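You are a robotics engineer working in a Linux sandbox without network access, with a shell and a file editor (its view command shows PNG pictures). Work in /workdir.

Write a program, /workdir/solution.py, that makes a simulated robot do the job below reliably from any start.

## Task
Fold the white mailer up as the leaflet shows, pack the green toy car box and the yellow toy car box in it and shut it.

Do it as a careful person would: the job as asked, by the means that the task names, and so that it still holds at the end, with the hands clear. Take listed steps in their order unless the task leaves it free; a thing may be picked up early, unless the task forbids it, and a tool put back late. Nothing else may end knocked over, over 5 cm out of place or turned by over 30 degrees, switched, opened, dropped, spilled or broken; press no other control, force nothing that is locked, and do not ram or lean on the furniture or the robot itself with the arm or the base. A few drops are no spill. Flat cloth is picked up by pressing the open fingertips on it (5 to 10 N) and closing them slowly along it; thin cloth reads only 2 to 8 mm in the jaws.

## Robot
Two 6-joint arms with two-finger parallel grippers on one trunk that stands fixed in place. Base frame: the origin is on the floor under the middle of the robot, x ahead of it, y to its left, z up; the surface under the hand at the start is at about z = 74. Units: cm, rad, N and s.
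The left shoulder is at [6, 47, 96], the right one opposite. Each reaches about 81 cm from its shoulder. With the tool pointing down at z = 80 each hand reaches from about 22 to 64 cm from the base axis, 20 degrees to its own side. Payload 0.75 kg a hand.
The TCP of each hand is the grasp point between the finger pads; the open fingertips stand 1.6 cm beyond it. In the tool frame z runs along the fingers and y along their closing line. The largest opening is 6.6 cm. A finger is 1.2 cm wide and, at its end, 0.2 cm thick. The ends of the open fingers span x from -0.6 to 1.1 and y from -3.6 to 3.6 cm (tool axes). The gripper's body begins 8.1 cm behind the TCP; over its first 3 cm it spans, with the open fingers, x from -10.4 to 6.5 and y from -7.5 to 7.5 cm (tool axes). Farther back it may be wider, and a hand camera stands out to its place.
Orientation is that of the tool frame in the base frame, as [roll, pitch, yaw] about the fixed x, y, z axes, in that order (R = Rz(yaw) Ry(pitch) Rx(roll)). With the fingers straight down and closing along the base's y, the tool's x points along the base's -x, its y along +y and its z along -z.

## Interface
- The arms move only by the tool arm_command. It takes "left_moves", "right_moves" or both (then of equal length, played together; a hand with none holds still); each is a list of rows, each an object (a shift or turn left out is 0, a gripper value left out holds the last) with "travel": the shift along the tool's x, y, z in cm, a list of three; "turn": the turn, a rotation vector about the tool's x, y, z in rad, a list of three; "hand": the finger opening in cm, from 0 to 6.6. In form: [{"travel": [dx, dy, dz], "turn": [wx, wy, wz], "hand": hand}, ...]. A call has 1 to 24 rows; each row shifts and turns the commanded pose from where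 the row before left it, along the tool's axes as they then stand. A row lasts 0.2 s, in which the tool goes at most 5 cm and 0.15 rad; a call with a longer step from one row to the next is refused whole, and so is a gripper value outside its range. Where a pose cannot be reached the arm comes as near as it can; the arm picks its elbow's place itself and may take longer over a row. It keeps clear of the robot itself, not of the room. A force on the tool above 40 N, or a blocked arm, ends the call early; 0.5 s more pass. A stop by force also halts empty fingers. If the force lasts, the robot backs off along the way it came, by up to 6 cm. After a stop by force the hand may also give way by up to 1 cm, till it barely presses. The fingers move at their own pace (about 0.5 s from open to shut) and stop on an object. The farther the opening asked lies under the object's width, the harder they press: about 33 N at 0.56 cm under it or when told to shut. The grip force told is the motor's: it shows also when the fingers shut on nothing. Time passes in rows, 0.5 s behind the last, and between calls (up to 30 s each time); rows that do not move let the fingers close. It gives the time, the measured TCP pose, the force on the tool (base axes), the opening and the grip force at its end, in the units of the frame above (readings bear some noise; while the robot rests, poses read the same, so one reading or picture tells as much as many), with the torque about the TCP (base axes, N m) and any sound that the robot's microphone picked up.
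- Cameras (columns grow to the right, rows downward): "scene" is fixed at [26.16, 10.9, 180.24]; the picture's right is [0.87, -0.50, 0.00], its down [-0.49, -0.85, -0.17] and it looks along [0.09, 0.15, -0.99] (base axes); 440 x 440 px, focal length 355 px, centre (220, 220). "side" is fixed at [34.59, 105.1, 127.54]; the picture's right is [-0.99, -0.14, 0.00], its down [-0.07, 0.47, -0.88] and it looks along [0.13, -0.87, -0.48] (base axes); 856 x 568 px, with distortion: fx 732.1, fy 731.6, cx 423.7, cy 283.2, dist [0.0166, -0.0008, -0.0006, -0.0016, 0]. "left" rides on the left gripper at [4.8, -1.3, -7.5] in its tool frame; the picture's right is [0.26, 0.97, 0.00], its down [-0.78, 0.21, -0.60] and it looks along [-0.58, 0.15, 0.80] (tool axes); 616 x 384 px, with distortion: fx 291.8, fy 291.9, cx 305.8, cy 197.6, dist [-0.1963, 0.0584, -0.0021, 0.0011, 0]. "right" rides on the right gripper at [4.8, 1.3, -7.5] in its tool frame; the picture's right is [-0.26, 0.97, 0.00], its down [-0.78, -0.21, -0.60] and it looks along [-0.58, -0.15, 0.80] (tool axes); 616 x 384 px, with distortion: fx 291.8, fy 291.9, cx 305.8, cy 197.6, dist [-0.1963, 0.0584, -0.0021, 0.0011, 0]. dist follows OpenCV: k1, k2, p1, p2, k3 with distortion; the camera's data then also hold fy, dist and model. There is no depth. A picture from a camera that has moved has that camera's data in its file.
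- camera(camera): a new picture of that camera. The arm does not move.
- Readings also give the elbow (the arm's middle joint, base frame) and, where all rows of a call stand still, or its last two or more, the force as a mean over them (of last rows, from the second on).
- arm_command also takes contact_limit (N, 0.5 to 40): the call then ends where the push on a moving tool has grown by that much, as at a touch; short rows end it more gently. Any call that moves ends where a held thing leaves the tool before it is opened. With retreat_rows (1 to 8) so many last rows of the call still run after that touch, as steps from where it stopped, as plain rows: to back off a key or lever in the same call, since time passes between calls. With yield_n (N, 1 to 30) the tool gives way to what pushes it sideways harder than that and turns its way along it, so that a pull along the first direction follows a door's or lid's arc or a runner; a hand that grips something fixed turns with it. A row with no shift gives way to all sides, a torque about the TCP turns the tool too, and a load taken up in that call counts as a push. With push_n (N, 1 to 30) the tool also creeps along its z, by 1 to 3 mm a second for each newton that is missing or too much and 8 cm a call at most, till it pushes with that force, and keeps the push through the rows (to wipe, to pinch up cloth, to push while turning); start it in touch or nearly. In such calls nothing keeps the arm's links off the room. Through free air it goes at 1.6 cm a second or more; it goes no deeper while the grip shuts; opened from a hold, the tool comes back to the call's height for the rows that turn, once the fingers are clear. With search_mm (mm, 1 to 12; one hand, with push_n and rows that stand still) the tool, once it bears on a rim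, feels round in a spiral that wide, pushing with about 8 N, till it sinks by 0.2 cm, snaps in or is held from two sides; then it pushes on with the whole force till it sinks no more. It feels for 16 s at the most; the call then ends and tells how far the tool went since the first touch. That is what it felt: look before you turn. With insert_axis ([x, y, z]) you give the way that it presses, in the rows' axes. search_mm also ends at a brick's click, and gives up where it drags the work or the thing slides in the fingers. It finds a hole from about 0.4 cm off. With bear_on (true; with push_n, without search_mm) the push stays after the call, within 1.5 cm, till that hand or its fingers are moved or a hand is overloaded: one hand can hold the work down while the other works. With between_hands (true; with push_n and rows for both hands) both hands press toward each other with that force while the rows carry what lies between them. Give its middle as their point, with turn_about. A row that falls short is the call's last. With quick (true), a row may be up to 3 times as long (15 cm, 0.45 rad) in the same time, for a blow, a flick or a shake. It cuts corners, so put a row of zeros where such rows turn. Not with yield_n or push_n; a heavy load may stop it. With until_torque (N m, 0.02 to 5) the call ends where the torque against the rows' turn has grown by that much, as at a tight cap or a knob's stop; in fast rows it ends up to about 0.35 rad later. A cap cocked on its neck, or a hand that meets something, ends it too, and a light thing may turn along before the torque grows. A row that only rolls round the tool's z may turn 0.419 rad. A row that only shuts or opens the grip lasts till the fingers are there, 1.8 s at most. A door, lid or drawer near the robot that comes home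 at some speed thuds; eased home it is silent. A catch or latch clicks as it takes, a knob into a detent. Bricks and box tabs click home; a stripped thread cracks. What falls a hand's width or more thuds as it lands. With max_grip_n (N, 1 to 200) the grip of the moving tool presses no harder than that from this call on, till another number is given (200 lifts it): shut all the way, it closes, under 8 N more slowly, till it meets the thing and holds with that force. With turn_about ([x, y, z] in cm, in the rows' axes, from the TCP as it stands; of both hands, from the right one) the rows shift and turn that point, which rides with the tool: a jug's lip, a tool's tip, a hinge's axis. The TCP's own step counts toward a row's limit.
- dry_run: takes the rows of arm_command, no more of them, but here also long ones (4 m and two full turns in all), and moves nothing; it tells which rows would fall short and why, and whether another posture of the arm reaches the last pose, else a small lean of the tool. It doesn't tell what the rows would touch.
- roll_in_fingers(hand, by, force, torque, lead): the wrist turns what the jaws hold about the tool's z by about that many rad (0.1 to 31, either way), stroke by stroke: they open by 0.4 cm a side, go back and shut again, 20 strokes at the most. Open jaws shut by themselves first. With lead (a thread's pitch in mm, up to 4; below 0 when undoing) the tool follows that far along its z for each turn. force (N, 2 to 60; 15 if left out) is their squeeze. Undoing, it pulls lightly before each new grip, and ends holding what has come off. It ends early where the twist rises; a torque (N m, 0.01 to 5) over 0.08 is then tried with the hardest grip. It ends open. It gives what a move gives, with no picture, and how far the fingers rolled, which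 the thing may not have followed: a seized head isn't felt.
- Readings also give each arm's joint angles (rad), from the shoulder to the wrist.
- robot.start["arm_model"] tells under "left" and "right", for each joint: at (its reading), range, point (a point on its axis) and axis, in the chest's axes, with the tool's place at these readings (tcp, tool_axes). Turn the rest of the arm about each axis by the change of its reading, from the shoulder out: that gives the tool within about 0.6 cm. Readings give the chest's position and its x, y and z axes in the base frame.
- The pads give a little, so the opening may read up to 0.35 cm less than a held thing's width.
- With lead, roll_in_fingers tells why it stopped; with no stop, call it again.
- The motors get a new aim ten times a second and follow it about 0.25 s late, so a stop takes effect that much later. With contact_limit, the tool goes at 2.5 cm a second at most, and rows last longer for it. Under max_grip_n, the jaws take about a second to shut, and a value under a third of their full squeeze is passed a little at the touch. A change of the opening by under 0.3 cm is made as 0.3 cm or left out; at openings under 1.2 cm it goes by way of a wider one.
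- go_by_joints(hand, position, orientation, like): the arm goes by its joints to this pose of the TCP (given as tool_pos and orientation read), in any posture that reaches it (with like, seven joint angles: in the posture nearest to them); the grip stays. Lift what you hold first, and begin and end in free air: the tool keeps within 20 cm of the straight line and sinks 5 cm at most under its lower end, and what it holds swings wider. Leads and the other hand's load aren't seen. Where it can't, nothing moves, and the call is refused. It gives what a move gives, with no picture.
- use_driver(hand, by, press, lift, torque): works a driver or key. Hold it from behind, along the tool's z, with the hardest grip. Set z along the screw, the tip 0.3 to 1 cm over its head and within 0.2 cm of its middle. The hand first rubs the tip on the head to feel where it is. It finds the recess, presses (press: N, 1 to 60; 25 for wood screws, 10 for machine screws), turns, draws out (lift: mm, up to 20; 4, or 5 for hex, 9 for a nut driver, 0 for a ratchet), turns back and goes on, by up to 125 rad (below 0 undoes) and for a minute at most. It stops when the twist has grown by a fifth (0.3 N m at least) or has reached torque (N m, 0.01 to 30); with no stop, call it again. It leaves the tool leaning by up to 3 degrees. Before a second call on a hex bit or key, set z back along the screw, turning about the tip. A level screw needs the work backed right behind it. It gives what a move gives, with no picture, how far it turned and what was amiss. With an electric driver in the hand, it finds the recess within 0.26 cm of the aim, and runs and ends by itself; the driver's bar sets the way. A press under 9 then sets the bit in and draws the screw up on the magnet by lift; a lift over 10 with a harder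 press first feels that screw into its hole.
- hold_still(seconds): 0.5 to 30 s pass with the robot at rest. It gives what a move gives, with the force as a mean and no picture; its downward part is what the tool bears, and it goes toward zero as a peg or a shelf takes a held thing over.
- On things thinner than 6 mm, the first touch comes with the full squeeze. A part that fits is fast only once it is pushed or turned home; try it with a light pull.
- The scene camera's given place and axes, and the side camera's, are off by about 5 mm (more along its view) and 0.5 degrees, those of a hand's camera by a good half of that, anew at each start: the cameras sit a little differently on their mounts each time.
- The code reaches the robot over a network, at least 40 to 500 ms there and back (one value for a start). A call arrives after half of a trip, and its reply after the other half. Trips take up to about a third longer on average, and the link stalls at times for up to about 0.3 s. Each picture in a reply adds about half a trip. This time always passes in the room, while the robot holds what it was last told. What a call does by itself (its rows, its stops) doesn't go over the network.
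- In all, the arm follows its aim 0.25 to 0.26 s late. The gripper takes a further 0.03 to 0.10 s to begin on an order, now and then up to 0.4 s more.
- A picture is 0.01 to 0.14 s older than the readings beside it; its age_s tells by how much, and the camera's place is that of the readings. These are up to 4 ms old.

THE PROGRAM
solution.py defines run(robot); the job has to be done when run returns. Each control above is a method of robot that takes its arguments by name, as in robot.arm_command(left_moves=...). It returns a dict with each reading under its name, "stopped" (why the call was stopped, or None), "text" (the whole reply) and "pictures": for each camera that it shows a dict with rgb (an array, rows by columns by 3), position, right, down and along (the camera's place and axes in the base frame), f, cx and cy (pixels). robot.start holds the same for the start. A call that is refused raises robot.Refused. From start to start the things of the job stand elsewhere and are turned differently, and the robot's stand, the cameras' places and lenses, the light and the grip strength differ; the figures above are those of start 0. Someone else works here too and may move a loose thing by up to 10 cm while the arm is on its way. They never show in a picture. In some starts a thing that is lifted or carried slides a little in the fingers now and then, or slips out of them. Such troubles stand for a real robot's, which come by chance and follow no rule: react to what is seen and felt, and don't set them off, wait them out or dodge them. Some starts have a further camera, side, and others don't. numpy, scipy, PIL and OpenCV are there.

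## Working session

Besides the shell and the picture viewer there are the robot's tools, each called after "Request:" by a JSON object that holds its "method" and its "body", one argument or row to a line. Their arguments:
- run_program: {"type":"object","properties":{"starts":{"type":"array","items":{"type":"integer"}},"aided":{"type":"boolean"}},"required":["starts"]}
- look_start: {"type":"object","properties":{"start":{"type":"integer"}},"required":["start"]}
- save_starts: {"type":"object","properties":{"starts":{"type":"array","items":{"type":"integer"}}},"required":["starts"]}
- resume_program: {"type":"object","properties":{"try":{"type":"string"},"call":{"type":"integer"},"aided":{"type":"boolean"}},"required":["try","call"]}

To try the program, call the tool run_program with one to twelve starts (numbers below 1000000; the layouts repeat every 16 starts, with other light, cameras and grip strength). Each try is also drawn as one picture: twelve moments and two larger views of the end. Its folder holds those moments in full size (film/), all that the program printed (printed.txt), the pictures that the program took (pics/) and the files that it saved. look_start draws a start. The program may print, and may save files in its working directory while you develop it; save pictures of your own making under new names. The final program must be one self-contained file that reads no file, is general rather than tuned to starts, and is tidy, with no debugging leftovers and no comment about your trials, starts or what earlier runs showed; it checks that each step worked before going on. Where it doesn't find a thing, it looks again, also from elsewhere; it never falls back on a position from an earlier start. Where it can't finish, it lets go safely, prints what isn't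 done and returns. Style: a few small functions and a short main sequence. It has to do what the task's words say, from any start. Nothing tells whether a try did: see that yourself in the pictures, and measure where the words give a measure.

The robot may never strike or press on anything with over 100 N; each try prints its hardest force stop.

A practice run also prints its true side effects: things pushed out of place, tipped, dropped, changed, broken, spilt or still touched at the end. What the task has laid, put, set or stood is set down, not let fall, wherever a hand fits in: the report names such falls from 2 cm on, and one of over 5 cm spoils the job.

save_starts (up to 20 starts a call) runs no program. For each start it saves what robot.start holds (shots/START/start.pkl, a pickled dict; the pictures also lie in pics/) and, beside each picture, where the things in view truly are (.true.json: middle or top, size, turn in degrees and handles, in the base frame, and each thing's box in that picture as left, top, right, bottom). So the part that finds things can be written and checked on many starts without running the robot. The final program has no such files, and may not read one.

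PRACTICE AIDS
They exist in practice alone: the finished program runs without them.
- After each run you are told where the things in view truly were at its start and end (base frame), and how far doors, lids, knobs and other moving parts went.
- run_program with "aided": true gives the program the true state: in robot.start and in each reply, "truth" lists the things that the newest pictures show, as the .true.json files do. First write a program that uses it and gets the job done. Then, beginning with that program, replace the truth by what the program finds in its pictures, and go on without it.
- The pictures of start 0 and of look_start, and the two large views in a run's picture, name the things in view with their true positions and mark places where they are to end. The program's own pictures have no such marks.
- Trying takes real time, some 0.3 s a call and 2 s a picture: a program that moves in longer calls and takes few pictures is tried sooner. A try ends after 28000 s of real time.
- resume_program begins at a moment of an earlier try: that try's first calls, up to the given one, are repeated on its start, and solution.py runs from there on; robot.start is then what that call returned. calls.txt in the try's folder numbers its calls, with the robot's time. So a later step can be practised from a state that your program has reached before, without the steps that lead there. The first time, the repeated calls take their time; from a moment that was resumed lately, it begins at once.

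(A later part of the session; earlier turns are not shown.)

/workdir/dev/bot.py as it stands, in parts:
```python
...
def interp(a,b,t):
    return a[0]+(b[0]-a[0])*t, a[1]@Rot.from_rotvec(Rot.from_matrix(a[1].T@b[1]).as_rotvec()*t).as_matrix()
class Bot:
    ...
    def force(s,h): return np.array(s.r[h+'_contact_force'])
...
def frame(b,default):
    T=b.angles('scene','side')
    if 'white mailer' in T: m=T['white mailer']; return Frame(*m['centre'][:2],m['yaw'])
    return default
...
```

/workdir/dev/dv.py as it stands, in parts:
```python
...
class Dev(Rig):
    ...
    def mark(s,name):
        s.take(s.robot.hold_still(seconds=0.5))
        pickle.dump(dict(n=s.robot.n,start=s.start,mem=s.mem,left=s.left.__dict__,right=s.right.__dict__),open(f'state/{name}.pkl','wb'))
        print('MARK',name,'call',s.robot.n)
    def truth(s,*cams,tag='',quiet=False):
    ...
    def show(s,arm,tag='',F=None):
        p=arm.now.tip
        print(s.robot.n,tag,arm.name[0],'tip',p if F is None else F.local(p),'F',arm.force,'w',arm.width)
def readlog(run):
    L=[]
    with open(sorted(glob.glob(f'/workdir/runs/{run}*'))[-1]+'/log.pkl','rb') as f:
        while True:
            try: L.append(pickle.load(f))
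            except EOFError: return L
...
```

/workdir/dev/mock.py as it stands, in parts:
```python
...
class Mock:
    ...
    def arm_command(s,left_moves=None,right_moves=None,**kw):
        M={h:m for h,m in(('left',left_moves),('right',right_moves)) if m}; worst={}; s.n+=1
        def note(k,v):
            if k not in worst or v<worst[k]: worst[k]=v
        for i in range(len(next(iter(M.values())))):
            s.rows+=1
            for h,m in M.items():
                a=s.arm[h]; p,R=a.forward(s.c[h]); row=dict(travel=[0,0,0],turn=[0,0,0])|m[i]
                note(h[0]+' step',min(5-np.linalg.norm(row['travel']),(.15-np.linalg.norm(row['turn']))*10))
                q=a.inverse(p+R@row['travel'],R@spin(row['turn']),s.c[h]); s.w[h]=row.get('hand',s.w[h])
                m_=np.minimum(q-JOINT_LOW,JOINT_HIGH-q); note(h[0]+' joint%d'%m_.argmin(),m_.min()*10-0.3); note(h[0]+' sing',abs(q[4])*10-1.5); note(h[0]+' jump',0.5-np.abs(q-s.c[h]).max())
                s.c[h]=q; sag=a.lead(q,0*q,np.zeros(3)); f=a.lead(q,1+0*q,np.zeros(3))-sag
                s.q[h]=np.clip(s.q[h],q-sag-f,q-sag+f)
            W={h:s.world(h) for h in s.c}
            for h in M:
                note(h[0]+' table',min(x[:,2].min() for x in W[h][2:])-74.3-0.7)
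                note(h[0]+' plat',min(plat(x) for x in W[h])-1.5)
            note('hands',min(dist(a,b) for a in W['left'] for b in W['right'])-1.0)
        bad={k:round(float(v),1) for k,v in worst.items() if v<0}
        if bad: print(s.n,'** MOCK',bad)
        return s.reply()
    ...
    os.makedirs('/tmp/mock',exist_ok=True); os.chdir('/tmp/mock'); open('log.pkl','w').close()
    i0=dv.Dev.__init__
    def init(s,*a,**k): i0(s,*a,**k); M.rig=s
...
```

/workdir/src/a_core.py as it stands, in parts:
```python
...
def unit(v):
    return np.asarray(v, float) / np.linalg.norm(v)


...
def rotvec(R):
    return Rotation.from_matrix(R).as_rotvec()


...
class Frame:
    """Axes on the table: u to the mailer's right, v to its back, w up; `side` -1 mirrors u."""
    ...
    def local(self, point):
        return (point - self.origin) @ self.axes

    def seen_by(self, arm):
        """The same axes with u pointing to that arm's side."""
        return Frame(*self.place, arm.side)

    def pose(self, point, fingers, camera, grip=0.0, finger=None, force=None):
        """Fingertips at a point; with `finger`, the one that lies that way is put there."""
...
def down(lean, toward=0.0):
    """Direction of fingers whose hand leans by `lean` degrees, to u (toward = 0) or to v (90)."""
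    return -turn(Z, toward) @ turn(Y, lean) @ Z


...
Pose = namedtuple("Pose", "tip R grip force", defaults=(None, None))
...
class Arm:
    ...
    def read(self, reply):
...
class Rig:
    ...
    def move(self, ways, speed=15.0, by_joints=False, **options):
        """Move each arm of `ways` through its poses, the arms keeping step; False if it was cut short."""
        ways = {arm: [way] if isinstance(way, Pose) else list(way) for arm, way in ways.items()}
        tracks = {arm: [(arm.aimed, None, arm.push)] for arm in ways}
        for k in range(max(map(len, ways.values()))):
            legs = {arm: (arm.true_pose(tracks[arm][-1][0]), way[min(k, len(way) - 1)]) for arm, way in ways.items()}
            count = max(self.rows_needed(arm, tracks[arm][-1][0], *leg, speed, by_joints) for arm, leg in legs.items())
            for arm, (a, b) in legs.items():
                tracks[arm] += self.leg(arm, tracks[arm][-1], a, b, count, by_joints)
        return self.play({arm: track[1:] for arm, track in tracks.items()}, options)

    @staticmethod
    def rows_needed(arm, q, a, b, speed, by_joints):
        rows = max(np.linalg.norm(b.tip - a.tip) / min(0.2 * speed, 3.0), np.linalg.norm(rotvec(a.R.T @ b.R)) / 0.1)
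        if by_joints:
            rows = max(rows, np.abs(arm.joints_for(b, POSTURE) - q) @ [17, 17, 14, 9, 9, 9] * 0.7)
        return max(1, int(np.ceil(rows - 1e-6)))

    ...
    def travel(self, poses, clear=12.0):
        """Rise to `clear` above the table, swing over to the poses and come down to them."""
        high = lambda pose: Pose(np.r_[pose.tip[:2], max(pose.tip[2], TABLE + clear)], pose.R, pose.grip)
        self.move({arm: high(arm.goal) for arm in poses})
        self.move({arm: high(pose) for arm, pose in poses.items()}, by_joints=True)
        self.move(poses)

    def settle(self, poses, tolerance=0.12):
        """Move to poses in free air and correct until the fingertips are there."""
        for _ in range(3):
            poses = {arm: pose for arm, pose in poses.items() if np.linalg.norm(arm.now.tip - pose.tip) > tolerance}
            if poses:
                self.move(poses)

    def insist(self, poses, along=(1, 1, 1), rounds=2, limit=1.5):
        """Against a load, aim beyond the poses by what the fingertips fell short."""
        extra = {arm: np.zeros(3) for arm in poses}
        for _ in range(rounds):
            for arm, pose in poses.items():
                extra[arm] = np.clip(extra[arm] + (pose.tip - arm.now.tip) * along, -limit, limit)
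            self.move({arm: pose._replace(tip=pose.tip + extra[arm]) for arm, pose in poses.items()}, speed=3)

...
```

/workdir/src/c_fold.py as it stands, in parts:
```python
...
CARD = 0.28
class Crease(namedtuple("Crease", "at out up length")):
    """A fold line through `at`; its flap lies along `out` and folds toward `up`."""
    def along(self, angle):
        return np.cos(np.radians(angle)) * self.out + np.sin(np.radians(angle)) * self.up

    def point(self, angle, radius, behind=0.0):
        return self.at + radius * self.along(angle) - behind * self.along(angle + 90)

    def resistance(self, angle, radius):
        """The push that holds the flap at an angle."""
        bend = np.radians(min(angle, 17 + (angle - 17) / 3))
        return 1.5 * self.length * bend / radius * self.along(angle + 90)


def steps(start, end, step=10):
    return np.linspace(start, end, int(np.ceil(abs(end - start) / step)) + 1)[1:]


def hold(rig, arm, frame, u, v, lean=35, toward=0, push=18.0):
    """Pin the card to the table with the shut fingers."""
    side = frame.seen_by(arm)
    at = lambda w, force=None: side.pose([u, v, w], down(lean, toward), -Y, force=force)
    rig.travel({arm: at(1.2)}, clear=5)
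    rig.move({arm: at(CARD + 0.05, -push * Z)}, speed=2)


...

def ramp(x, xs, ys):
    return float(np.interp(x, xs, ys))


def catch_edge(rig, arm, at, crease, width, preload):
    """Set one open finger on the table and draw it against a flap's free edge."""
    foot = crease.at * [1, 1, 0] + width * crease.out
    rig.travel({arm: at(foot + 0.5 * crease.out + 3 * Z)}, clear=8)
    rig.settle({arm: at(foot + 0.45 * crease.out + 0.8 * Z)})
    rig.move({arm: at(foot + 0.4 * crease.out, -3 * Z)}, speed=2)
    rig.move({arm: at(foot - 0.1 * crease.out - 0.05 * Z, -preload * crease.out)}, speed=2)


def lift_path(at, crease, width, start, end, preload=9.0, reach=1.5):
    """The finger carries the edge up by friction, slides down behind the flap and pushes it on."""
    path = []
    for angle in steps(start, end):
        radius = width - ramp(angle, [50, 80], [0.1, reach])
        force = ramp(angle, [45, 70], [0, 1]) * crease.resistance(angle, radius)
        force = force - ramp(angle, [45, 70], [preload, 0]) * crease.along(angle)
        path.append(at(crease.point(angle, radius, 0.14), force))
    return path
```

Request:
{"method": "resume_program", "body": {
  "try": "018_start14",
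  "call": 24,
  "aided": true
}}

```text
start 14: the program ran to its end; ended at 70 s after 21 calls; force stops 0; side effects: swap mailer is still touched; picture: runs/019_start14/film.png
truly, at the start (base frame, cm): white mailer middle [32.3, 14.4, 74.1], turned -96.0 degrees; green toy car box middle [49.6, 42.4, 74.9], turned -28.0 degrees; white mailer inside top [32.7, 14.4, 74.3], turned -96.0 degrees; yellow toy car box middle [38.9, -11.4, 74.9], turned 20.0 degrees; white mailer right inner wall middle [30.2, -4.1, 74.1], turned to 0.0 degrees (shut 90.0, open 0.0); white mailer right wall top middle [30.6, -0.8, 74.1], turned to 0.0 degrees (shut 90.0, open 0.0); white mailer right back ear middle [39.3, 2.7, 74.1], turned to 0.0 degrees (shut 90.0, open 0.0); white mailer right outer wall middle [31.0, 2.6, 74.1], turned to -0.0 degrees (shut 90.0, open 0.0); white mailer right lid wing middle [47.8, 2.7, 74.1], turned to 0.0 degrees (shut 90.0, open 0.0); white mailer right front ear middle [22.8, 4.6, 74.1], turned to -0.0 degrees (shut 90.0, open 0.0); white mailer back wall middle [40.7, 13.5, 74.1], turned to -0.0 degrees (shut 90.0, open 0.0); white mailer lid middle [48.9, 12.6, 74.1], turned to -0.0 degrees (shut 90.0, open 0.0); white mailer front wall middle [23.9, 15.4, 74.1], turned to 0.0 degrees (shut 90.0, open 0.0); white mailer left inner wall middle [34.4, 32.9, 74.1], turned to 0.0 degrees (shut 90.0, open 0.0); white mailer left wall top middle [34.0, 29.6, 74.1], turned to 0.0 degrees (shut 90.0, open 0.0); white mailer left back ear middle [41.8, 24.3, 74.1], turned to 0.0 degrees (shut 90.0, open 0.0)
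truly, at the end (base frame, cm): white mailer middle [37.5, 5.1, 74.1], turned -89.0 degrees; green toy car box middle [49.6, 42.4, 74.9], turned -28.0 degrees; white mailer inside top [37.9, 5.2, 74.3], turned -89.0 degrees; yellow toy car box middle [27.0, -24.1, 74.9], turned 0.0 degrees; white mailer left outer wall middle [37.2, 17.0, 74.2], turned to 0.0 degrees (shut 90.0, open 0.0); white mailer left back ear middle [45.6, 16.2, 74.2], turned to 0.1 degrees (shut 90.0, open 0.0); white mailer left wall top middle [37.1, 20.4, 74.2], turned to 0.2 degrees (shut 90.0, open 0.0); white mailer back wall middle [46.0, 5.4, 74.2], turned to 0.0 degrees (shut 90.0, open 0.0); white mailer left inner wall middle [37.1, 23.8, 74.2], turned to 0.0 degrees (shut 90.0, open 0.0); white mailer left front ear middle [29.0, 15.8, 74.2], turned to 0.0 degrees (shut 90.0, open 0.0); white mailer front wall middle [29.1, 4.9, 74.2], turned to 0.0 degrees (shut 90.0, open 0.0); white mailer right front ear middle [29.5, -5.9, 74.2], turned to 0.0 degrees (shut 90.0, open 0.0); white mailer left lid wing middle [54.1, 15.5, 74.2], turned to 0.0 degrees (shut 90.0, open 0.0); white mailer right outer wall middle [37.9, -6.8, 74.2], turned to 0.0 degrees (shut 90.0, open 0.0); white mailer lid middle [54.3, 5.6, 74.2], turned to -0.0 degrees (shut 90.0, open 0.0); white mailer right wall top middle [37.9, -10.1, 74.2], turned to 0.1 degrees (shut 90.0, open 0.0)
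truly, parts that move: white mailer right inner wall turns from 90 (shut) to 0 (open) degrees: 0 at the start, 0 to 0 on the way, 0 at the end; white mailer right wall top turns from 90 (shut) to 0 (open) degrees: 0 at the start, 0 to 0.1 on the way, 0.1 at the end; white mailer right back ear turns from 90 (shut) to 0 (open) degrees: 0 at the start, 0 to 0.1 on the way, 0.1 at the end; white mailer right outer wall turns from 90 (shut) to 0 (open) degrees: -0 at the start, -0 to -0 on the way, 0 at the end; white mailer right lid wing turns from 90 (shut) to 0 (open) degrees: 0 at the start, 0 to 0 on the way, 0 at the end; white mailer right front ear turns from 90 (shut) to 0 (open) degrees: -0 at the start, -0 to -0 on the way, 0 at the end; white mailer back wall turns from 90 (shut) to 0 (open) degrees: -0 at the start, -0 to -0 on the way, 0 at the end; white mailer lid turns from 90 (shut) to 0 (open) degrees: -0 at the start, -0 to -0 on the way, -0 at the end
34 edge r tip [ 5.09 -7.52  1.09] F [-12.1  -8.5   9.1] w 6.6
35  r tip [ 5.53 -0.55  5.79] F [-4.2 -8.1  1.1] w 6.6
36  T [37.5, 5.1, 74.1] -89.0  
37  r tip [5.63 2.7  2.67] F [-4.6 -7.6  2.1] w 6.6
39  r tip [4.83 1.77 3.37] F [ 3.2  3.5 -0.8] w 6.6
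[5.   1.7  3.24]
41  T [37.5, 5.1, 74.1] -89.0  
44  T [37.5, 5.1, 74.1] -89.0  
MARK front call 45
```

```bash
cd /workdir; python3 - <<'E'
import sys; sys.path.insert(0,'dev')
from dv import *
st=pickle.load(open(glob.glob('runs/018*')[0]+'/state/ready.pkl','rb'))
L=readlog('019'); F=Frame(36.3,5.0,-91.6)
A={h:Arm(h,st['start']) for h in('left','right')}
for h in A: A[h].offset=st[h]['offset']
for l in L:
    if l['kind']!='arm_command': continue
    o=''
    for h,a in A.items():
        a.read(l['r']); o+=f" {h[0]} {F.local(a.now.tip)} F {a.force@F.axes}"
    print(l['n'],o)
E
python3 dev/mont.py last right 2 0.8
```

```text
25  l [-11.01   0.     8.01] F [-0.06 -1.3  -4.4 ] r [12.76  0.62  8.11] F [ 0.58  0.62 -4.8 ]
26  l [-7.    2.84  5.04] F [-2.65 -5.38  3.2 ] r [12.76  0.62  8.12] F [ 0.09  0.5  -3.7 ]
27  l [-6.99  3.    1.21] F [-3.3  -3.79  2.9 ] r [12.76  0.62  8.12] F [ 0.19  0.51 -3.3 ]
28  l [-7.24  2.81  0.22] F [-6.69 -7.79 24.3 ] r [12.76  0.62  8.12] F [ 0.29  0.21 -3.7 ]
29  l [-7.24  2.8   0.22] F [-6.44 -9.48 24.1 ] r [12.76  0.62  8.12] F [ 0.29  0.51 -4.4 ]
30  l [-7.23  2.81  0.22] F [-6.58 -8.09 23.2 ] r [ 5.02 -8.92  7.96] F [ 7.16 -2.1   1.4 ]
31  l [-7.23  2.81  0.22] F [-6.47 -8.48 23.9 ] r [ 5.15 -8.79  3.87] F [-1.12  0.57  2.1 ]
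32  l [-7.23  2.81  0.22] F [-6.35 -8.98 23.3 ] r [ 5.01 -8.71  1.65] F [-0.6  -0.02  1.9 ]
33  l [-7.23  2.82  0.21] F [-6.08 -8.07 23.5 ] r [ 5.06 -8.53  1.  ] F [ 6.31 -4.03 10.3 ]
34  l [-7.49  3.36  0.22] F [-4.55 -2.03 20.8 ] r [ 5.09 -7.52  1.09] F [  8.83 -11.86   9.1 ]
35  l [-7.53  3.51  0.23] F [-3.91 -3.21 20.  ] r [ 5.53 -0.55  5.79] F [ 8.21 -3.97  1.1 ]
37  l [-7.53  3.51  0.23] F [-4.43 -2.72 21.1 ] r [5.63 2.7  2.67] F [ 7.73 -4.39  2.1 ]
38  l [-7.53  3.51  0.23] F [-3.73 -2.71 20.9 ] r [5.03 1.79 3.35] F [-0.11  0.2  -3.5 ]
39  l [-7.53  3.51  0.23] F [-3.53 -2.7  21.1 ] r [4.83 1.77 3.37] F [-3.59  3.1  -0.8 ]
42  l [-7.53  3.51  0.23] F [-3.94 -2.31 21.  ] r [ 4.84 -2.82 10.04] F [-0.32  0.69 -3.2 ]
/workdir/runs/019_start14 3 (614, 986, 3)
```

View /workdir/view/a.png

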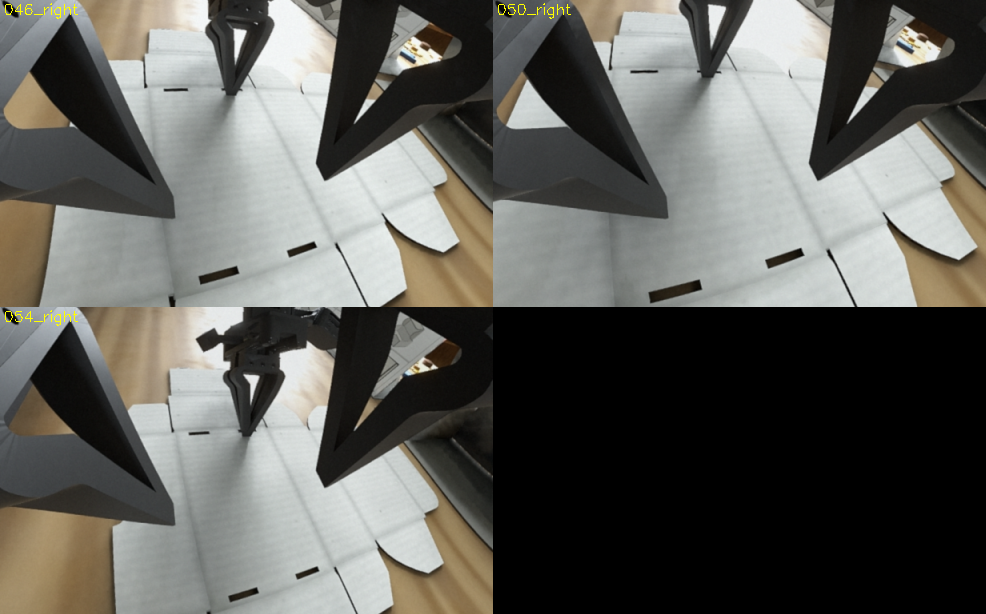

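```bash
cd /workdir; python3 - <<'E'
s=open('src/c_fold.py').read()
i=s.index('def hold(')
s=s[:i]+'''def ramp(x, xs, ys):
    return float(np.interp(x, xs, ys))


class Holder:
    """Shut fingers that pin the card to the table and push back against the other hand."""

    def __init__(self, rig, arm, frame, u, v, lean=35, toward=0, push=22.0, camera=-Y):
        self.rig, self.arm = rig, arm
        at = lambda w, force=None: frame.seen_by(arm).pose([u, v, w], down(lean, toward), camera, force=force)
        self.pose = at(CARD + 0.05, -push * Z)
        rig.travel({arm: at(1.2)}, clear=5)
        rig.move({arm: self.pose}, speed=2)

    def against(self, arm, path, speed):
        back = lambda pose: self.pose.force - (0 if pose.force is None else 0.7 * pose.force * [1, 1, 0])
        self.rig.move({arm: path, self.arm: [self.pose._replace(force=back(pose)) for pose in path]}, speed=speed)

    def leave(self, rise=4.0):
        now = self.arm.now
        self.rig.move({self.arm: [Pose(now.tip + 0.3 * Z, now.R), Pose(now.tip + rise * Z, now.R)]}, speed=5)


def catch_edge(rig, arm, holder, at, crease, width, preload=8.0):
    """Set one open finger on the table and draw it against a flap's free edge."""
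    foot = crease.at * [1, 1, 0] + width * crease.out
    rig.travel({arm: at(foot + 0.5 * crease.out + 3 * Z)}, clear=8)
    rig.settle({arm: at(foot + 0.45 * crease.out + 0.8 * Z)})
    rig.move({arm: at(foot + 0.4 * crease.out, -3 * Z)}, speed=2)
    holder.against(arm, [at(foot - 0.1 * crease.out, -preload * crease.out - 2 * Z)], speed=2)


def lift_path(at, crease, width, start, end, preload=8.0, reach=1.5):
    """The finger carries the edge up by friction, slides down behind the flap and pushes it on."""
    path = []
    for angle in steps(start, end):
        radius = width - ramp(angle, [50, 80], [0.1, reach])
        force = ramp(angle, [45, 70], [0, 1]) * crease.resistance(angle, radius)
        force = force - ramp(angle, [45, 70], [preload, 0]) * crease.along(angle)
        path.append(at(crease.point(angle, radius, 0.14), force))
    return path
'''
open('src/c_fold.py','w').write(s)
s=open('dev/dv.py').read()
s=s.replace("""        print(s.robot.n,tag,arm.name[0],'tip',p if F is None else F.local(p),'F',arm.force,'w',arm.width)""","""        F=F or s.mem['F']; print(s.robot.n,tag,arm.name[0],'tip',F.local(p),'F',(arm.force@F.axes).round(0),'w',arm.width)""")
open('dev/dv.py','w').write(s)
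E
cat > solution.py <<'E'
import sys; sys.path.insert(0,'/workdir/dev')
from dv import *
def run(robot):
    b=Dev(robot,('018','ready')); L,R=b.arms
    F=b.mem['F']=Frame(36.3,5.0,-91.6); S=F.seen_by(R)
    H=Holder(b,L,F,-1,3,40)
    wall=Crease(np.array([3,-5.4,.14]),-Y,Z,17)
    at=lambda p,f=None: S.pose(p,down(15,-90),X,OPEN,-Y,f)
    catch_edge(b,R,H,at,wall,6.01); b.show(R,'edge',F); b.show(L,'',F)
    H.against(R,lift_path(at,wall,6.01,0,20),5); b.show(R,'',F); b.truth('right')
    H.against(R,lift_path(at,wall,6.01,20,80),5); b.show(R,'',F); b.truth('right')
    H.leave(); b.move({L:F.seen_by(L).pose([10,3,6],down(35),-Y)})
    P=lift_path(at,wall,6.01,80,152)
    b.move({R:P},speed=6); b.show(R,'',F); b.insist({R:P[-1]}); b.show(R,'',F); print(F.local(P[-1].tip)); b.truth('right','side')
    b.move({R:lift_path(at,wall,6.01,152,100)+[at(wall.point(85,4.5,.14)),at(wall.point(85,9))]},speed=8); b.truth('right','side')
    b.mark('front')
E
python3 dev/mock.py | grep -i 'mock\|fail\|error'
```

```text
28 ** MOCK {'l table': -0.3}
32 ** MOCK {'r plat': -0.2}
33 ** MOCK {'r plat': -0.3}
34 ** MOCK {'l table': -0.6, 'hands': -0.1}
35 ** MOCK {'l table': -0.6, 'hands': -0.3}
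37 ** MOCK {'l table': -0.6}
39 ** MOCK {'l table': -0.8, 'hands': -0.8}
mock done 49 calls 103 rows
```

```bash
cd /workdir; python3 - <<'E'
s=open('dev/mock.py').read()
s=s.replace("s.q[h]=np.clip(s.q[h],q-sag-f,q-sag+f)","s.q[h]=row.get('_q',s.q[h])")
s=s.replace("    i0=dv.Dev.__init__","    r0=dv.Arm.row; dv.Arm.row=lambda a,q,*k:dict(r0(a,q,*k),_q=q)\n    i0=dv.Dev.__init__")
open('dev/mock.py','w').write(s)
E
python3 dev/mock.py | grep -i 'mock\|fail\|error'
```

```text
32 ** MOCK {'r plat': -0.1}
33 ** MOCK {'r plat': -0.3}
34 ** MOCK {'r plat': -0.1}
37 ** MOCK {'hands': -0.8}
39 ** MOCK {'l step': -0.3, 'hands': -0.8}
mock done 49 calls 98 rows
```

```bash
cd /workdir; python3 - <<'E'
s=open('src/c_fold.py').read()
s=s.replace("""    def leave(self, rise=4.0):
        now = self.arm.now
        self.rig.move({self.arm: [Pose(now.tip + 0.3 * Z, now.R), Pose(now.tip + rise * Z, now.R)]}, speed=5)""","""    def leave(self):
        tip, R = self.arm.now[:2]
        self.rig.move({self.arm: [Pose(tip + 0.3 * Z, R), Pose(tip + 2 * Z - 11 * unit(R[:, 2] * [1, 1, 0]), R)]})""")
open('src/c_fold.py','w').write(s)
s=open('src/a_core.py').read()
s=s.replace("""self.rows_needed(arm, tracks[arm][-1][0], *leg""","""self.rows_needed(arm, tracks[arm][-1], *leg""")
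s=s.replace("""    def rows_needed(arm, q, a, b, speed, by_joints):
        rows = max(np.linalg.norm(b.tip - a.tip) / min(0.2 * speed, 3.0), np.linalg.norm(rotvec(a.R.T @ b.R)) / 0.1)
""","""    def rows_needed(arm, last, a, b, speed, by_joints):
        q, _, push = last
        rows = max(np.linalg.norm(b.tip - a.tip) / min(0.2 * speed, 3.0), np.linalg.norm(rotvec(a.R.T @ b.R)) / 0.1,
                   np.linalg.norm(push - (0 if b.force is None else b.force)) / 5)
""")
open('src/a_core.py','w').write(s)
E
sed -i 's/H.leave(); b.move.*/H.leave()/' solution.py
python3 dev/mock.py | grep -i 'mock\|fail\|error'
```

```text
32 ** MOCK {'r plat': -0.1}
33 ** MOCK {'r plat': -0.3}
34 ** MOCK {'r plat': -0.1}
37 ** MOCK {'hands': -0.8}
39 ** MOCK {'hands': -0.8}
mock done 48 calls 100 rows
```

Request:
{"method": "resume_program", "body": {
  "try": "018_start14",
  "call": 24,
  "aided": true
}}

```text
start 14: the program ran to its end; ended at 77 s after 26 calls; force stops 0; side effects: none; picture: runs/020_start14/film.png
truly, at the start (base frame, cm): white mailer middle [32.3, 14.4, 74.1], turned -96.0 degrees; green toy car box middle [49.6, 42.4, 74.9], turned -28.0 degrees; white mailer inside top [32.7, 14.4, 74.3], turned -96.0 degrees; yellow toy car box middle [38.9, -11.4, 74.9], turned 20.0 degrees; white mailer right inner wall middle [30.2, -4.1, 74.1], turned to 0.0 degrees (shut 90.0, open 0.0); white mailer right wall top middle [30.6, -0.8, 74.1], turned to 0.0 degrees (shut 90.0, open 0.0); white mailer right back ear middle [39.3, 2.7, 74.1], turned to 0.0 degrees (shut 90.0, open 0.0); white mailer right outer wall middle [31.0, 2.6, 74.1], turned to -0.0 degrees (shut 90.0, open 0.0); white mailer right lid wing middle [47.8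, 2.7, 74.1], turned to 0.0 degrees (shut 90.0, open 0.0); white mailer right front ear middle [22.8, 4.6, 74.1], turned to -0.0 degrees (shut 90.0, open 0.0); white mailer back wall middle [40.7, 13.5, 74.1], turned to -0.0 degrees (shut 90.0, open 0.0); white mailer lid middle [48.9, 12.6, 74.1], turned to -0.0 degrees (shut 90.0, open 0.0); white mailer front wall middle [23.9, 15.4, 74.1], turned to 0.0 degrees (shut 90.0, open 0.0); white mailer left inner wall middle [34.4, 32.9, 74.1], turned to 0.0 degrees (shut 90.0, open 0.0); white mailer left wall top middle [34.0, 29.6, 74.1], turned to 0.0 degrees (shut 90.0, open 0.0); white mailer left back ear middle [41.8, 24.3, 74.1], turned to 0.0 degrees (shut 90.0, open 0.0)
truly, at the end (base frame, cm): white mailer middle [36.4, 5.0, 74.1], turned -91.0 degrees; green toy car box middle [49.6, 42.4, 74.9], turned -28.0 degrees; white mailer inside top [36.8, 4.9, 74.3], turned -91.0 degrees; yellow toy car box middle [27.0, -24.1, 74.9], turned 0.0 degrees; white mailer left outer wall middle [36.6, 16.9, 74.2], turned to 0.1 degrees (shut 90.0, open 0.0); white mailer left back ear middle [44.9, 15.7, 74.2], turned to 0.1 degrees (shut 90.0, open 0.0); white mailer left wall top middle [36.7, 20.2, 74.2], turned to 0.2 degrees (shut 90.0, open 0.0); white mailer left inner wall middle [36.8, 23.6, 74.2], turned to 0.0 degrees (shut 90.0, open 0.0); white mailer left front ear middle [28.3, 16.0, 74.2], turned to 0.0 degrees (shut 90.0, open 0.0); white mailer front wall middle [28.0, 5.1, 74.2], turned to 0.1 degrees (shut 90.0, open 0.0); white mailer back wall middle [44.8, 4.8, 74.2], turned to 0.0 degrees (shut 90.0, open 0.0); white mailer left lid wing middle [53.4, 14.5, 74.2], turned to 0.0 degrees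 (shut 90.0, open 0.0); white mailer right front ear middle [27.8, -5.7, 74.2], turned to 0.0 degrees (shut 90.0, open 0.0); white mailer right outer wall middle [36.1, -6.9, 74.2], turned to 0.1 degrees (shut 90.0, open 0.0); white mailer right wall top middle [36.1, -10.3, 74.2], turned to 0.1 degrees (shut 90.0, open 0.0); white mailer right back ear middle [44.5, -6.1, 74.2], turned to 0.0 degrees (shut 90.0, open 0.0)
truly, parts that move: white mailer right inner wall turns from 90 (shut) to 0 (open) degrees: 0 at the start, 0 to 0 on the way, -0 at the end; white mailer right wall top turns from 90 (shut) to 0 (open) degrees: 0 at the start, 0 to 0.1 on the way, 0.1 at the end; white mailer right back ear turns from 90 (shut) to 0 (open) degrees: 0 at the start, 0 to 0 on the way, 0 at the end; white mailer right outer wall turns from 90 (shut) to 0 (open) degrees: -0 at the start, -0 to 0.1 on the way, 0.1 at the end; white mailer right lid wing turns from 90 (shut) to 0 (open) degrees: 0 at the start, 0 to 0 on the way, 0 at the end; white mailer right front ear turns from 90 (shut) to 0 (open) degrees: -0 at the start, -0 to -0 on the way, 0 at the end; white mailer back wall turns from 90 (shut) to 0 (open) degrees: -0 at the start, -0 to -0 on the way, 0 at the end; white mailer lid turns from 90 (shut) to 0 (open) degrees: -0 at the start, -0 to -0 on the way, -0 at the end
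32 >> ["right hand out of reach, approached as far as the arm can: row 1 (row 1: the arm would meet the robot's body; "]
35 >> ["right hand out of reach, approached as far as the arm can: row 1 (row 1: the arm would meet the robot's body; "]
36 edge r tip [ 3.17 -8.55  0.82] F [ 13. -14.  12.] w 6.6
36  l tip [0.92 2.74 0.24] F [-3.  2. 21.] w 0.0
37  r tip [ 3.18 -8.51  1.79] F [-2. -9. -5.] w 6.6
38  T [36.3, 5.0, 74.1] -92.0  fw:9
39  r tip [ 3.71 -1.49  5.06] F [ 7. -3.  1.] w 6.6
40  T [36.4, 4.9, 74.1] -91.0  
42  r tip [4.12 2.63 1.93] F [ 8. -4.  1.] w 6.6
44  r tip [2.97 1.73 3.25] F [-4.  2. -1.] w 6.6
[3.   1.7  3.24]
46  T [36.4, 5.0, 74.1] -91.0  
49  T [36.4, 5.0, 74.1] -91.0  
MARK front call 50
```

```bash
cd /workdir; cat dev/lib.py; cat dev/flat.py; python3 - <<'E'
import sys; sys.path.insert(0,'dev')
import pickle,numpy as np,cv2
ims=[]
for s in (0,3,5,8,11,14):
    st=pickle.load(open(f'shots/{s}/start.pkl','rb')); p=st['pictures']['scene']
    R=np.array([p['right'],p['down'],p['along']]); 
    xs=np.arange(80,40,-.125); ys=np.arange(45,-35,-.125)[::1]
    X,Y=np.meshgrid(xs,ys,indexing='ij'); P=np.stack([X,Y,74+0*X],-1)-p['position']; c=P@R.T
    im=cv2.remap(np.array(p['rgb'])[...,::-1].copy(),(p['cx']+p['f']*c[...,0]/c[...,2]).astype('f4'),(p['cy']+p['f']*c[...,1]/c[...,2]).astype('f4'),cv2.INTER_CUBIC)
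    cv2.line(im,(0,120),(640,120),(0,0,255),1)
    for y in range(-30,50,10): cv2.putText(im,str(y),(int((45-y)*8)-8,310),0,.4,(0,255,255)); 
    ims.append(im)
cv2.imwrite('view/a.png',np.vstack([np.hstack(ims[i:i+2]) for i in(0,2,4)]))
E
```

```text
import numpy as np, json, time
from scipy.spatial.transform import Rotation as Rot
np.set_printoptions(precision=2,suppress=True,linewidth=200)
D=np.diag([-1.,1,-1])
def rz(a): return Rot.from_euler('z',a,degrees=True).as_matrix()
def ry(a): return Rot.from_euler('y',a,degrees=True).as_matrix()
def rx(a): return Rot.from_euler('x',a,degrees=True).as_matrix()
def pose(r,h):
    return np.array(r[h+'_tool_pos'],float), Rot.from_euler('xyz', r[h+'_orientation']).as_matrix()
def rows_to(p,R,p1,R1,hand=None,step=3.0,astep=0.12,n=None):
    w=Rot.from_matrix(R.T@R1).as_rotvec()
    if n is None: n=max(1,int(np.ceil(max(np.linalg.norm(p1-p)/step,np.linalg.norm(w)/astep))))
    rows=[];Rc=R
    for i in range(n):
        row={'travel':[float(v) for v in Rc.T@(p1-p)/n],'turn':[float(v) for v in w/n]}
        if hand is not None: row['hand']=hand
        rows.append(row); Rc=Rc@Rot.from_rotvec(w/n).as_matrix()
    return rows
import cv2
def load_pic(path):
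    c=json.load(open(path+'.json')); c['rgb']=cv2.imread(path+'.png')[...,::-1].copy(); return c
def camR(c):
    M=np.array([c['right'],c['down'],c['along']],float); U,_,Vt=np.linalg.svd(M); return U@Vt
def project(c,P,R=None,pos=None):
    R=camR(c) if R is None else R
    pos=np.array(c['position']) if pos is None else pos
    q=(np.asarray(P,float)-pos)@R.T
    z=np.maximum(q[...,2],1e-3)
    x,y=q[...,0]/z,q[...,1]/z
    if 'dist' in c:
        k1,k2,p1,p2,k3=c['dist']; r2=x*x+y*y; g=1+r2*(k1+r2*(k2+r2*k3))
        x,y=x*g+2*p1*x*y+p2*(r2+2*x*x), y*g+p1*(r2+2*y*y)+2*p2*x*y
    return np.stack([c['f']*x+c['cx'],c.get('fy',c['f'])*y+c['cy']],-1)
def rectify(c,pose3,ur=(-24,24),vr=(-14,30),res=25,z=74.3,R=None,pos=None):
    u=np.arange(ur[0],ur[1],1/res); v=np.arange(vr[1],vr[0],-1/res)
    U,V=np.meshgrid(u,v); a=pose3[2]
    P=np.stack([pose3[0]+U*np.cos(a)-V*np.sin(a),pose3[1]+U*np.sin(a)+V*np.cos(a),0*U+z],-1)
    m=project(c,P,R,pos).astype(np.float32)
    return cv2.remap(c['rgb'],m[...,0],m[...,1],cv2.INTER_CUBIC)
def ray(c,px,R=None):
    R=camR(c) if R is None else R
    K=np.array([[c['f'],0,c['cx']],[0,c.get('fy',c['f']),c['cy']],[0,0,1]])
    p=cv2.undistortPointsIter(np.array(px,float).reshape(-1,1,2),K,np.array(c.get('dist',np.zeros(5)),float),None,None,(3,30,1e-6)).reshape(-1,2)
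    return np.c_[p,np.ones(len(p))]@R
def hit(c,px,val=74.,ax=2):
    d=ray(c,px); o=np.array(c['position']); return o+d*((val-o[ax])/d[:,ax])[:,None]
from lib import *
from scipy.optimize import least_squares
from scipy.ndimage import map_coordinates, gaussian_filter
HALF=[(0,-10.45),(.5,-10.58),(.87,-10.95),(1,-11.45),(8.5,-11.45),(8.5,-11.3),(10.9,-11.05),(13.25,-9.6),(13.25,-6.0),(12.9,-5.62),None,(13.2,-5.4),(14.95,-5.4),(14.95,-5.0),(21.35,-4.7),(21.35,-3.8),None,(21.35,-1.7),(21.35,1.7),None,(21.35,3.8),(21.35,4.7),(14.95,5.0),(14.95,5.4),(13.2,5.4),None,(12.9,5.62),(13.25,6.0),(13.25,9.6),(10.9,11.05),(8.5,11.3),None,(9.0,11.95),(10.3,12.8),(11.6,14.2),(12.85,16.3),(12.85,19.6),(7.7,21.3),(7.7,21.95),(7.25,21.95),(7.25,25.4),(7.0,26.35),(6.25,27.1),(5.25,27.4),(0,27.4)]
def samples(half=HALF,step=0.5):
    P=[];N=[];I=[]
    segs=[(a,b) for a,b in zip(half,half[1:]) if a and b]
    for v in(-2.75,2.75):
        c=[(7.95,v-1.1),(7.95,v+1.1),(8.4,v+1.1),(8.4,v-1.1)]; segs+=list(zip(c,c[1:]+c[:1]))
    for i,(a,b) in enumerate(segs):
        a,b=np.array(a,float),np.array(b,float); l=np.linalg.norm(b-a); n=max(1,int(l/step)); t=(b-a)/l
        for k in range(n):
            for s in(1,-1):
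                p=a+(b-a)*(k+.5)/n; P.append([p[0]*s,p[1],0.28]); N.append([t[1]*s,-t[0],0]); I.append((i,(k+.5)/n))
    return np.array(P),np.array(N),I,segs
def white(rgb):
    return gaussian_filter(rgb[...,2].astype(np.float32),0.7)
def fit(c,F,R=None,pos=None,reach=(30,20,12,8,5,3,3),PN=None):
    """camera pose (R world->cam, pos) from the flat blank at frame F"""
    P,N=PN or samples()[:2]; P=P@F.R.T+F.o; N=N@F.R.T
    R0=camR(c) if R is None else R; p0=np.array(c['position'],float) if pos is None else pos
    rgb=c['rgb'].astype(np.float32); W=white(c['rgb']); H,Wd=W.shape
    dark=cv2.dilate(cv2.morphologyEx(((rgb[...,0]-rgb[...,2]<0.15*rgb[...,0]+3)&(rgb.max(2)<120)).astype(np.uint8),cv2.MORPH_OPEN,np.ones((7,7))),np.ones((7,7)))
    x=np.zeros(6); cam=lambda x:(R0@Rot.from_rotvec(x[:3]).as_matrix().T,p0+x[3:])
    for r in reach:
        R,p=cam(x); q=project(c,P,R,p); n=project(c,P+N*.05,R,p)-q; t=project(c,P+np.cross([0,0,1],N)*.05,R,p)-q
        t/=np.linalg.norm(t,axis=1)[:,None]+1e-9; n-=t*(n*t).sum(1)[:,None]; n/=np.linalg.norm(n,axis=1)[:,None]+1e-9
        cq=(P-p)@R.T; ok=(q[:,0]>4)&(q[:,0]<Wd-4)&(q[:,1]>4)&(q[:,1]<H-4)&(cq[:,2]>0.45*np.linalg.norm(cq,axis=1))
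        s=np.arange(-r,r+.01,.5); S=q[:,None]+s[None,:,None]*n[:,None]
        V=map_coordinates(W,[S[...,1],S[...,0]],order=1,mode='nearest'); G=-np.gradient(V,axis=1)*2
        G[map_coordinates(dark,[S[...,1],S[...,0]],order=0,mode='nearest')>0]=0
        k=(G*(1-.3*np.abs(s)/r)).argmax(1); k=np.clip(k,1,len(s)-2); i=np.arange(len(k)); g=G[i,k]
        d=s[k]+.5*np.clip(.5*(G[i,k-1]-G[i,k+1])/np.minimum(G[i,k-1]-2*g+G[i,k+1],-1e-6),-1,1)
        ok&=g>10; E=q+d[:,None]*n
        f=lambda x:np.r_[((project(c,P[ok],*cam(x))-E[ok])*n[ok]).sum(1),x[:3]*8,x[3:]*.5]
        o=least_squares(f,x,loss='cauchy',f_scale=max(.5,r/6)); x=o.x
    res=o.fun[:-6]
    return (*cam(x),dict(n=ok.sum(),inl=(np.abs(res)<1).sum(),ok=ok,E=E,res=res))
```

View /workdir/view/a.png

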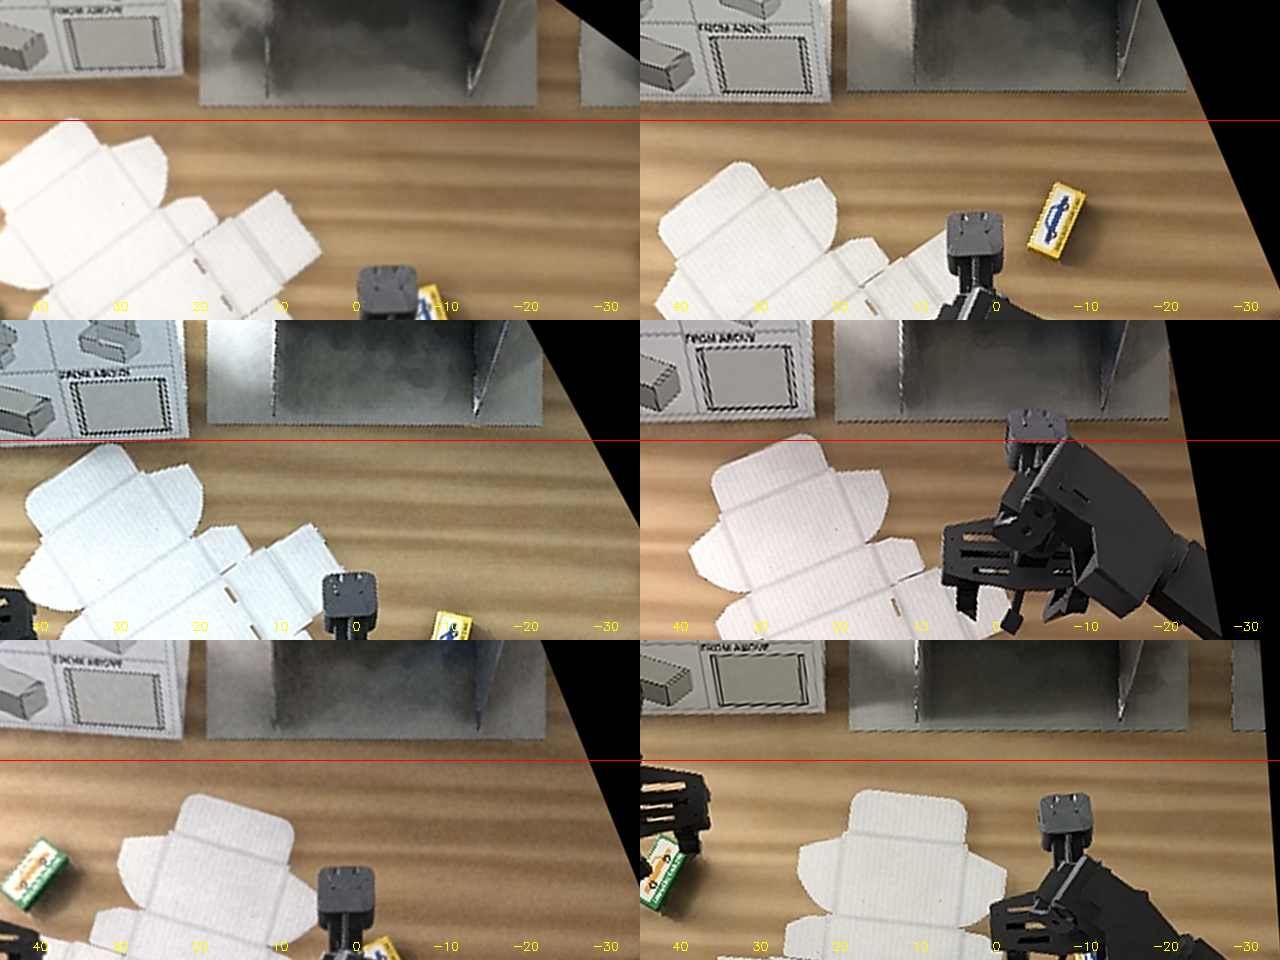

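```bash
cd /workdir
cat > solution.py <<'E'
import sys; sys.path.insert(0,'/workdir/dev')
from dv import *
def run(robot):
    b=Dev(robot,('019','front')); L,R=b.arms
    F=b.mem['F']=Frame(37.5,5.1,-89); S=F.seen_by(R)
    H=Holder(b,L,F,-0.5,3,42)
    wall=Crease(np.array([4,-5.4,.14]),-Y,Z,17)
    at=lambda p,f=None: S.pose(p,down(9,-90),X,OPEN,-Y,f)
    catch_edge(b,R,H,at,wall,6.01); b.show(R,'edge',F); b.show(L,'',F)
    H.against(R,lift_path(at,wall,6.01,0,20),5); b.show(R,'',F); b.truth('right')
    H.against(R,lift_path(at,wall,6.01,20,70),5); b.show(R,'',F); b.truth('right')
    H.leave()
    P=lift_path(at,wall,6.01,70,152)
    b.move({R:P},speed=6); b.show(R,'',F); b.insist({R:P[-1]}); b.show(R,'',F); print(F.local(P[-1].tip)); b.truth('right','side')
    b.move({R:lift_path(at,wall,6.01,152,100)+[at(wall.point(85,4.5,.14)),at(wall.point(85,9))]},speed=8); b.truth('right','side')
    b.mark('front')
E
python3 dev/mock.py | grep -i 'mock\|fail\|error'
```

```text
mock done 69 calls 72 rows
```

Request:
{"method": "resume_program", "body": {
  "try": "019_start14",
  "call": 45,
  "aided": true
}}

```text
start 14: the program ran to its end; ended at 102 s after 26 calls; force stops 0; side effects: none; picture: runs/021_start14/film.png
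truly, at the start (base frame, cm): white mailer middle [32.3, 14.4, 74.1], turned -96.0 degrees; green toy car box middle [49.6, 42.4, 74.9], turned -28.0 degrees; white mailer inside top [32.7, 14.4, 74.3], turned -96.0 degrees; yellow toy car box middle [38.9, -11.4, 74.9], turned 20.0 degrees; white mailer right inner wall middle [30.2, -4.1, 74.1], turned to 0.0 degrees (shut 90.0, open 0.0); white mailer right wall top middle [30.6, -0.8, 74.1], turned to 0.0 degrees (shut 90.0, open 0.0); white mailer right back ear middle [39.3, 2.7, 74.1], turned to 0.0 degrees (shut 90.0, open 0.0); white mailer right outer wall middle [31.0, 2.6, 74.1], turned to -0.0 degrees (shut 90.0, open 0.0); white mailer right lid wing middle [47.8, 2.7, 74.1], turned to 0.0 degrees (shut 90.0, open 0.0); white mailer right front ear middle [22.8, 4.6, 74.1], turned to -0.0 degrees (shut 90.0, open 0.0); white mailer back wall middle [40.7, 13.5, 74.1], turned to -0.0 degrees (shut 90.0, open 0.0); white mailer lid middle [48.9, 12.6, 74.1], turned to -0.0 degrees (shut 90.0, open 0.0); white mailer front wall middle [23.9, 15.4, 74.1], turned to 0.0 degrees (shut 90.0, open 0.0); white mailer left inner wall middle [34.4, 32.9, 74.1], turned to 0.0 degrees (shut 90.0, open 0.0); white mailer left wall top middle [34.0, 29.6, 74.1], turned to 0.0 degrees (shut 90.0, open 0.0); white mailer left back ear middle [41.8, 24.3, 74.1], turned to 0.0 degrees (shut 90.0, open 0.0)
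truly, at the end (base frame, cm): white mailer middle [37.3, 5.4, 74.2], turned -88.0 degrees; green toy car box middle [49.6, 42.4, 74.9], turned -28.0 degrees; white mailer inside top [37.7, 5.4, 74.3], turned -88.0 degrees; yellow toy car box middle [27.0, -24.1, 74.9], turned 0.0 degrees; white mailer left outer wall middle [36.9, 17.2, 74.2], turned to 0.0 degrees (shut 90.0, open 0.0); white mailer left back ear middle [45.2, 16.5, 74.2], turned to 0.1 degrees (shut 90.0, open 0.0); white mailer left wall top middle [36.8, 20.6, 74.2], turned to 0.2 degrees (shut 90.0, open 0.0); white mailer left inner wall middle [36.6, 24.0, 74.2], turned to 0.0 degrees (shut 90.0, open 0.0); white mailer left front ear middle [28.6, 15.9, 74.2], turned to 0.0 degrees (shut 90.0, open 0.0); white mailer back wall middle [45.8, 5.7, 74.2], turned to -0.0 degrees (shut 90.0, open 0.0); white mailer front wall middle [28.9, 5.1, 74.2], turned to 0.0 degrees (shut 90.0, open 0.0); white mailer left lid wing middle [53.7, 15.9, 74.2], turned to 0.0 degrees (shut 90.0, open 0.0); white mailer right outer wall middle [37.7, -6.5, 74.2], turned to 0.0 degrees (shut 90.0, open 0.0); white mailer right front ear middle [29.4, -5.8, 74.2], turned to 0.0 degrees (shut 90.0, open 0.0); white mailer right wall top middle [37.8, -9.9, 74.2], turned to 0.1 degrees (shut 90.0, open 0.0); white mailer right back ear middle [46.0, -5.2, 74.2], turned to 0.1 degrees (shut 90.0, open 0.0)
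truly, parts that move: white mailer right inner wall turns from 90 (shut) to 0 (open) degrees: 0 at the start, 0 to 0 on the way, -0 at the end; white mailer right wall top turns from 90 (shut) to 0 (open) degrees: 0 at the start, 0 to 0.1 on the way, 0.1 at the end; white mailer right back ear turns from 90 (shut) to 0 (open) degrees: 0 at the start, 0 to 0.1 on the way, 0.1 at the end; white mailer right outer wall turns from 90 (shut) to 0 (open) degrees: -0 at the start, -0 to -0 on the way, 0 at the end; white mailer right lid wing turns from 90 (shut) to 0 (open) degrees: 0 at the start, 0 to 0 on the way, 0 at the end; white mailer right front ear turns from 90 (shut) to 0 (open) degrees: -0 at the start, -0 to -0 on the way, 0 at the end; white mailer back wall turns from 90 (shut) to 0 (open) degrees: -0 at the start, -0 to -0 on the way, -0 at the end; white mailer lid turns from 90 (shut) to 0 (open) degrees: -0 at the start, -0 to -0 on the way, -0 at the end
57 edge r tip [ 4.86 -5.42  0.88] F [ 6. -5.  3.] w 6.6
57  l tip [0.39 2.88 0.23] F [-3.  1. 23.] w 0.0
58  r tip [ 5.   -4.95  2.77] F [-0. -0. -4.] w 6.6
59  T [37.3, 5.3, 74.1] -88.0  
60  r tip [ 4.31 -2.68  5.73] F [ 8. -4.  1.] w 6.6
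61  T [37.3, 5.3, 74.1] -88.0  
63  r tip [4.61 2.71 2.49] F [ 2. -1.  1.] w 6.6
65  r tip [3.96 1.76 2.78] F [ 4. -2.  1.] w 6.6
[4.   1.78 2.9 ]
67  T [37.3, 5.4, 74.2] -88.0  
70  T [37.3, 5.4, 74.2] -88.0  
MARK front call 71
```

```bash
cd /workdir; cat > dev/tr.py <<'E'
"""trace of tips: tr.py run state_run mark x y yaw [from to]"""
import sys; sys.path.insert(0,'/workdir/dev')
from dv import *
a=sys.argv; st=pickle.load(open(glob.glob(glob.glob(f'/workdir/runs/{a[1]}*')[0]+'/state/*.pkl')[0],'rb'))
L=readlog(a[1]); F=Frame(*map(float,a[2:5])); lo,hi=(int(a[5]),int(a[6])) if len(a)>5 else (0,9999)
A={h:Arm(h,st['start']) for h in('left','right')}
for h in A: A[h].offset=st[h]['offset']
for l in L:
    if l['kind']!='arm_command' or not lo<=l['n']<=hi: continue
    o=''
    for h,m in A.items():
        m.read(l['r'])
        if h+'_moves' in l['kw']:
            p=m.now; y=p.R[:,1]*m.width/2
            o+=f" {h[0]}{len(l['kw'][h+'_moves'])} {F.local(p.tip+y)} {F.local(p.tip-y) if m.width>1 else ''} F {(m.force@F.axes).round(0)}"
    print(l['n'],o)
E
python3 dev/tr.py 021 37.5 5.1 -89 50 58;  python3 dev/tr.py 020 36.3 5 -91.6 30 39
```

```text
50  r1 [ 4.57 -7.39  9.27] [ 4.9  -1.03 11.  ] F [ 0. -1. -4.]
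51  r3 [  4.2  -11.89   7.1 ] [ 4.17 -5.37  8.15] F [-1.  0.  2.]
52  r2 [  4.11 -11.94   3.14] [ 4.11 -5.42  4.18] F [-1.  1.  2.]
53  r1 [  4.15 -12.02   0.61] [ 4.16 -5.49  1.6 ] F [ 5. -2.  2.]
54  r1 [  3.71 -11.8    0.93] [ 3.72 -5.28  1.97] F [-8.  2. -3.]
55  r1 [  4.09 -11.78   0.81] [ 4.12 -5.26  1.86] F [ 4. -2.  2.]
56  r3 [  3.81 -11.7    0.2 ] [ 3.79 -5.2   1.25] F [ 7. -5.  6.]
57  l2 [0.39 2.88 0.23]  F [-3.  1. 23.] r2 [ 4.8  -8.66  0.25] [ 4.91 -2.18  1.5 ] F [ 6. -5.  3.]
58  l4 [0.38 2.87 0.24]  F [-3.  1. 22.] r4 [ 4.94 -8.18  2.13] [ 5.06 -1.71  3.41] F [-0. -0. -4.]
30  r24 [  3.1  -12.04   7.08] [ 3.11 -5.65  8.72] F [ 8. -1.  1.]
31  r2 [  3.12 -11.85   2.97] [ 3.1  -5.48  4.69] F [-0.  0.  2.]
32  r1 [  3.1  -11.81   1.28] [ 3.07 -5.44  3.01] F [-1.  1.  2.]
33  r1 [  3.16 -11.93   0.29] [ 3.15 -5.56  1.99] F [ 7. -2.  3.]
34  r1 [  2.98 -11.83   0.79] [ 3.   -5.46  2.5 ] F [-0.  0. -4.]
35  r2 [  3.05 -11.92   0.43] [ 3.03 -5.54  2.13] F [-1.  0.  2.]
36  l2 [0.92 2.74 0.24]  F [-3.  2. 21.] r2 [  3.24 -11.74  -0.05] [ 3.11 -5.37  1.68] F [ 13. -14.  12.]
37  l4 [0.93 2.73 0.24]  F [-5. -0. 23.] r4 [  3.24 -11.7    0.93] [ 3.11 -5.33  2.66] F [-2. -9. -5.]
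39  l11 [0.95 2.78 0.24]  F [-4. -1. 24.] r11 [ 3.67 -4.66  4.16] [3.76 1.69 5.97] F [ 7. -3.  1.]
```

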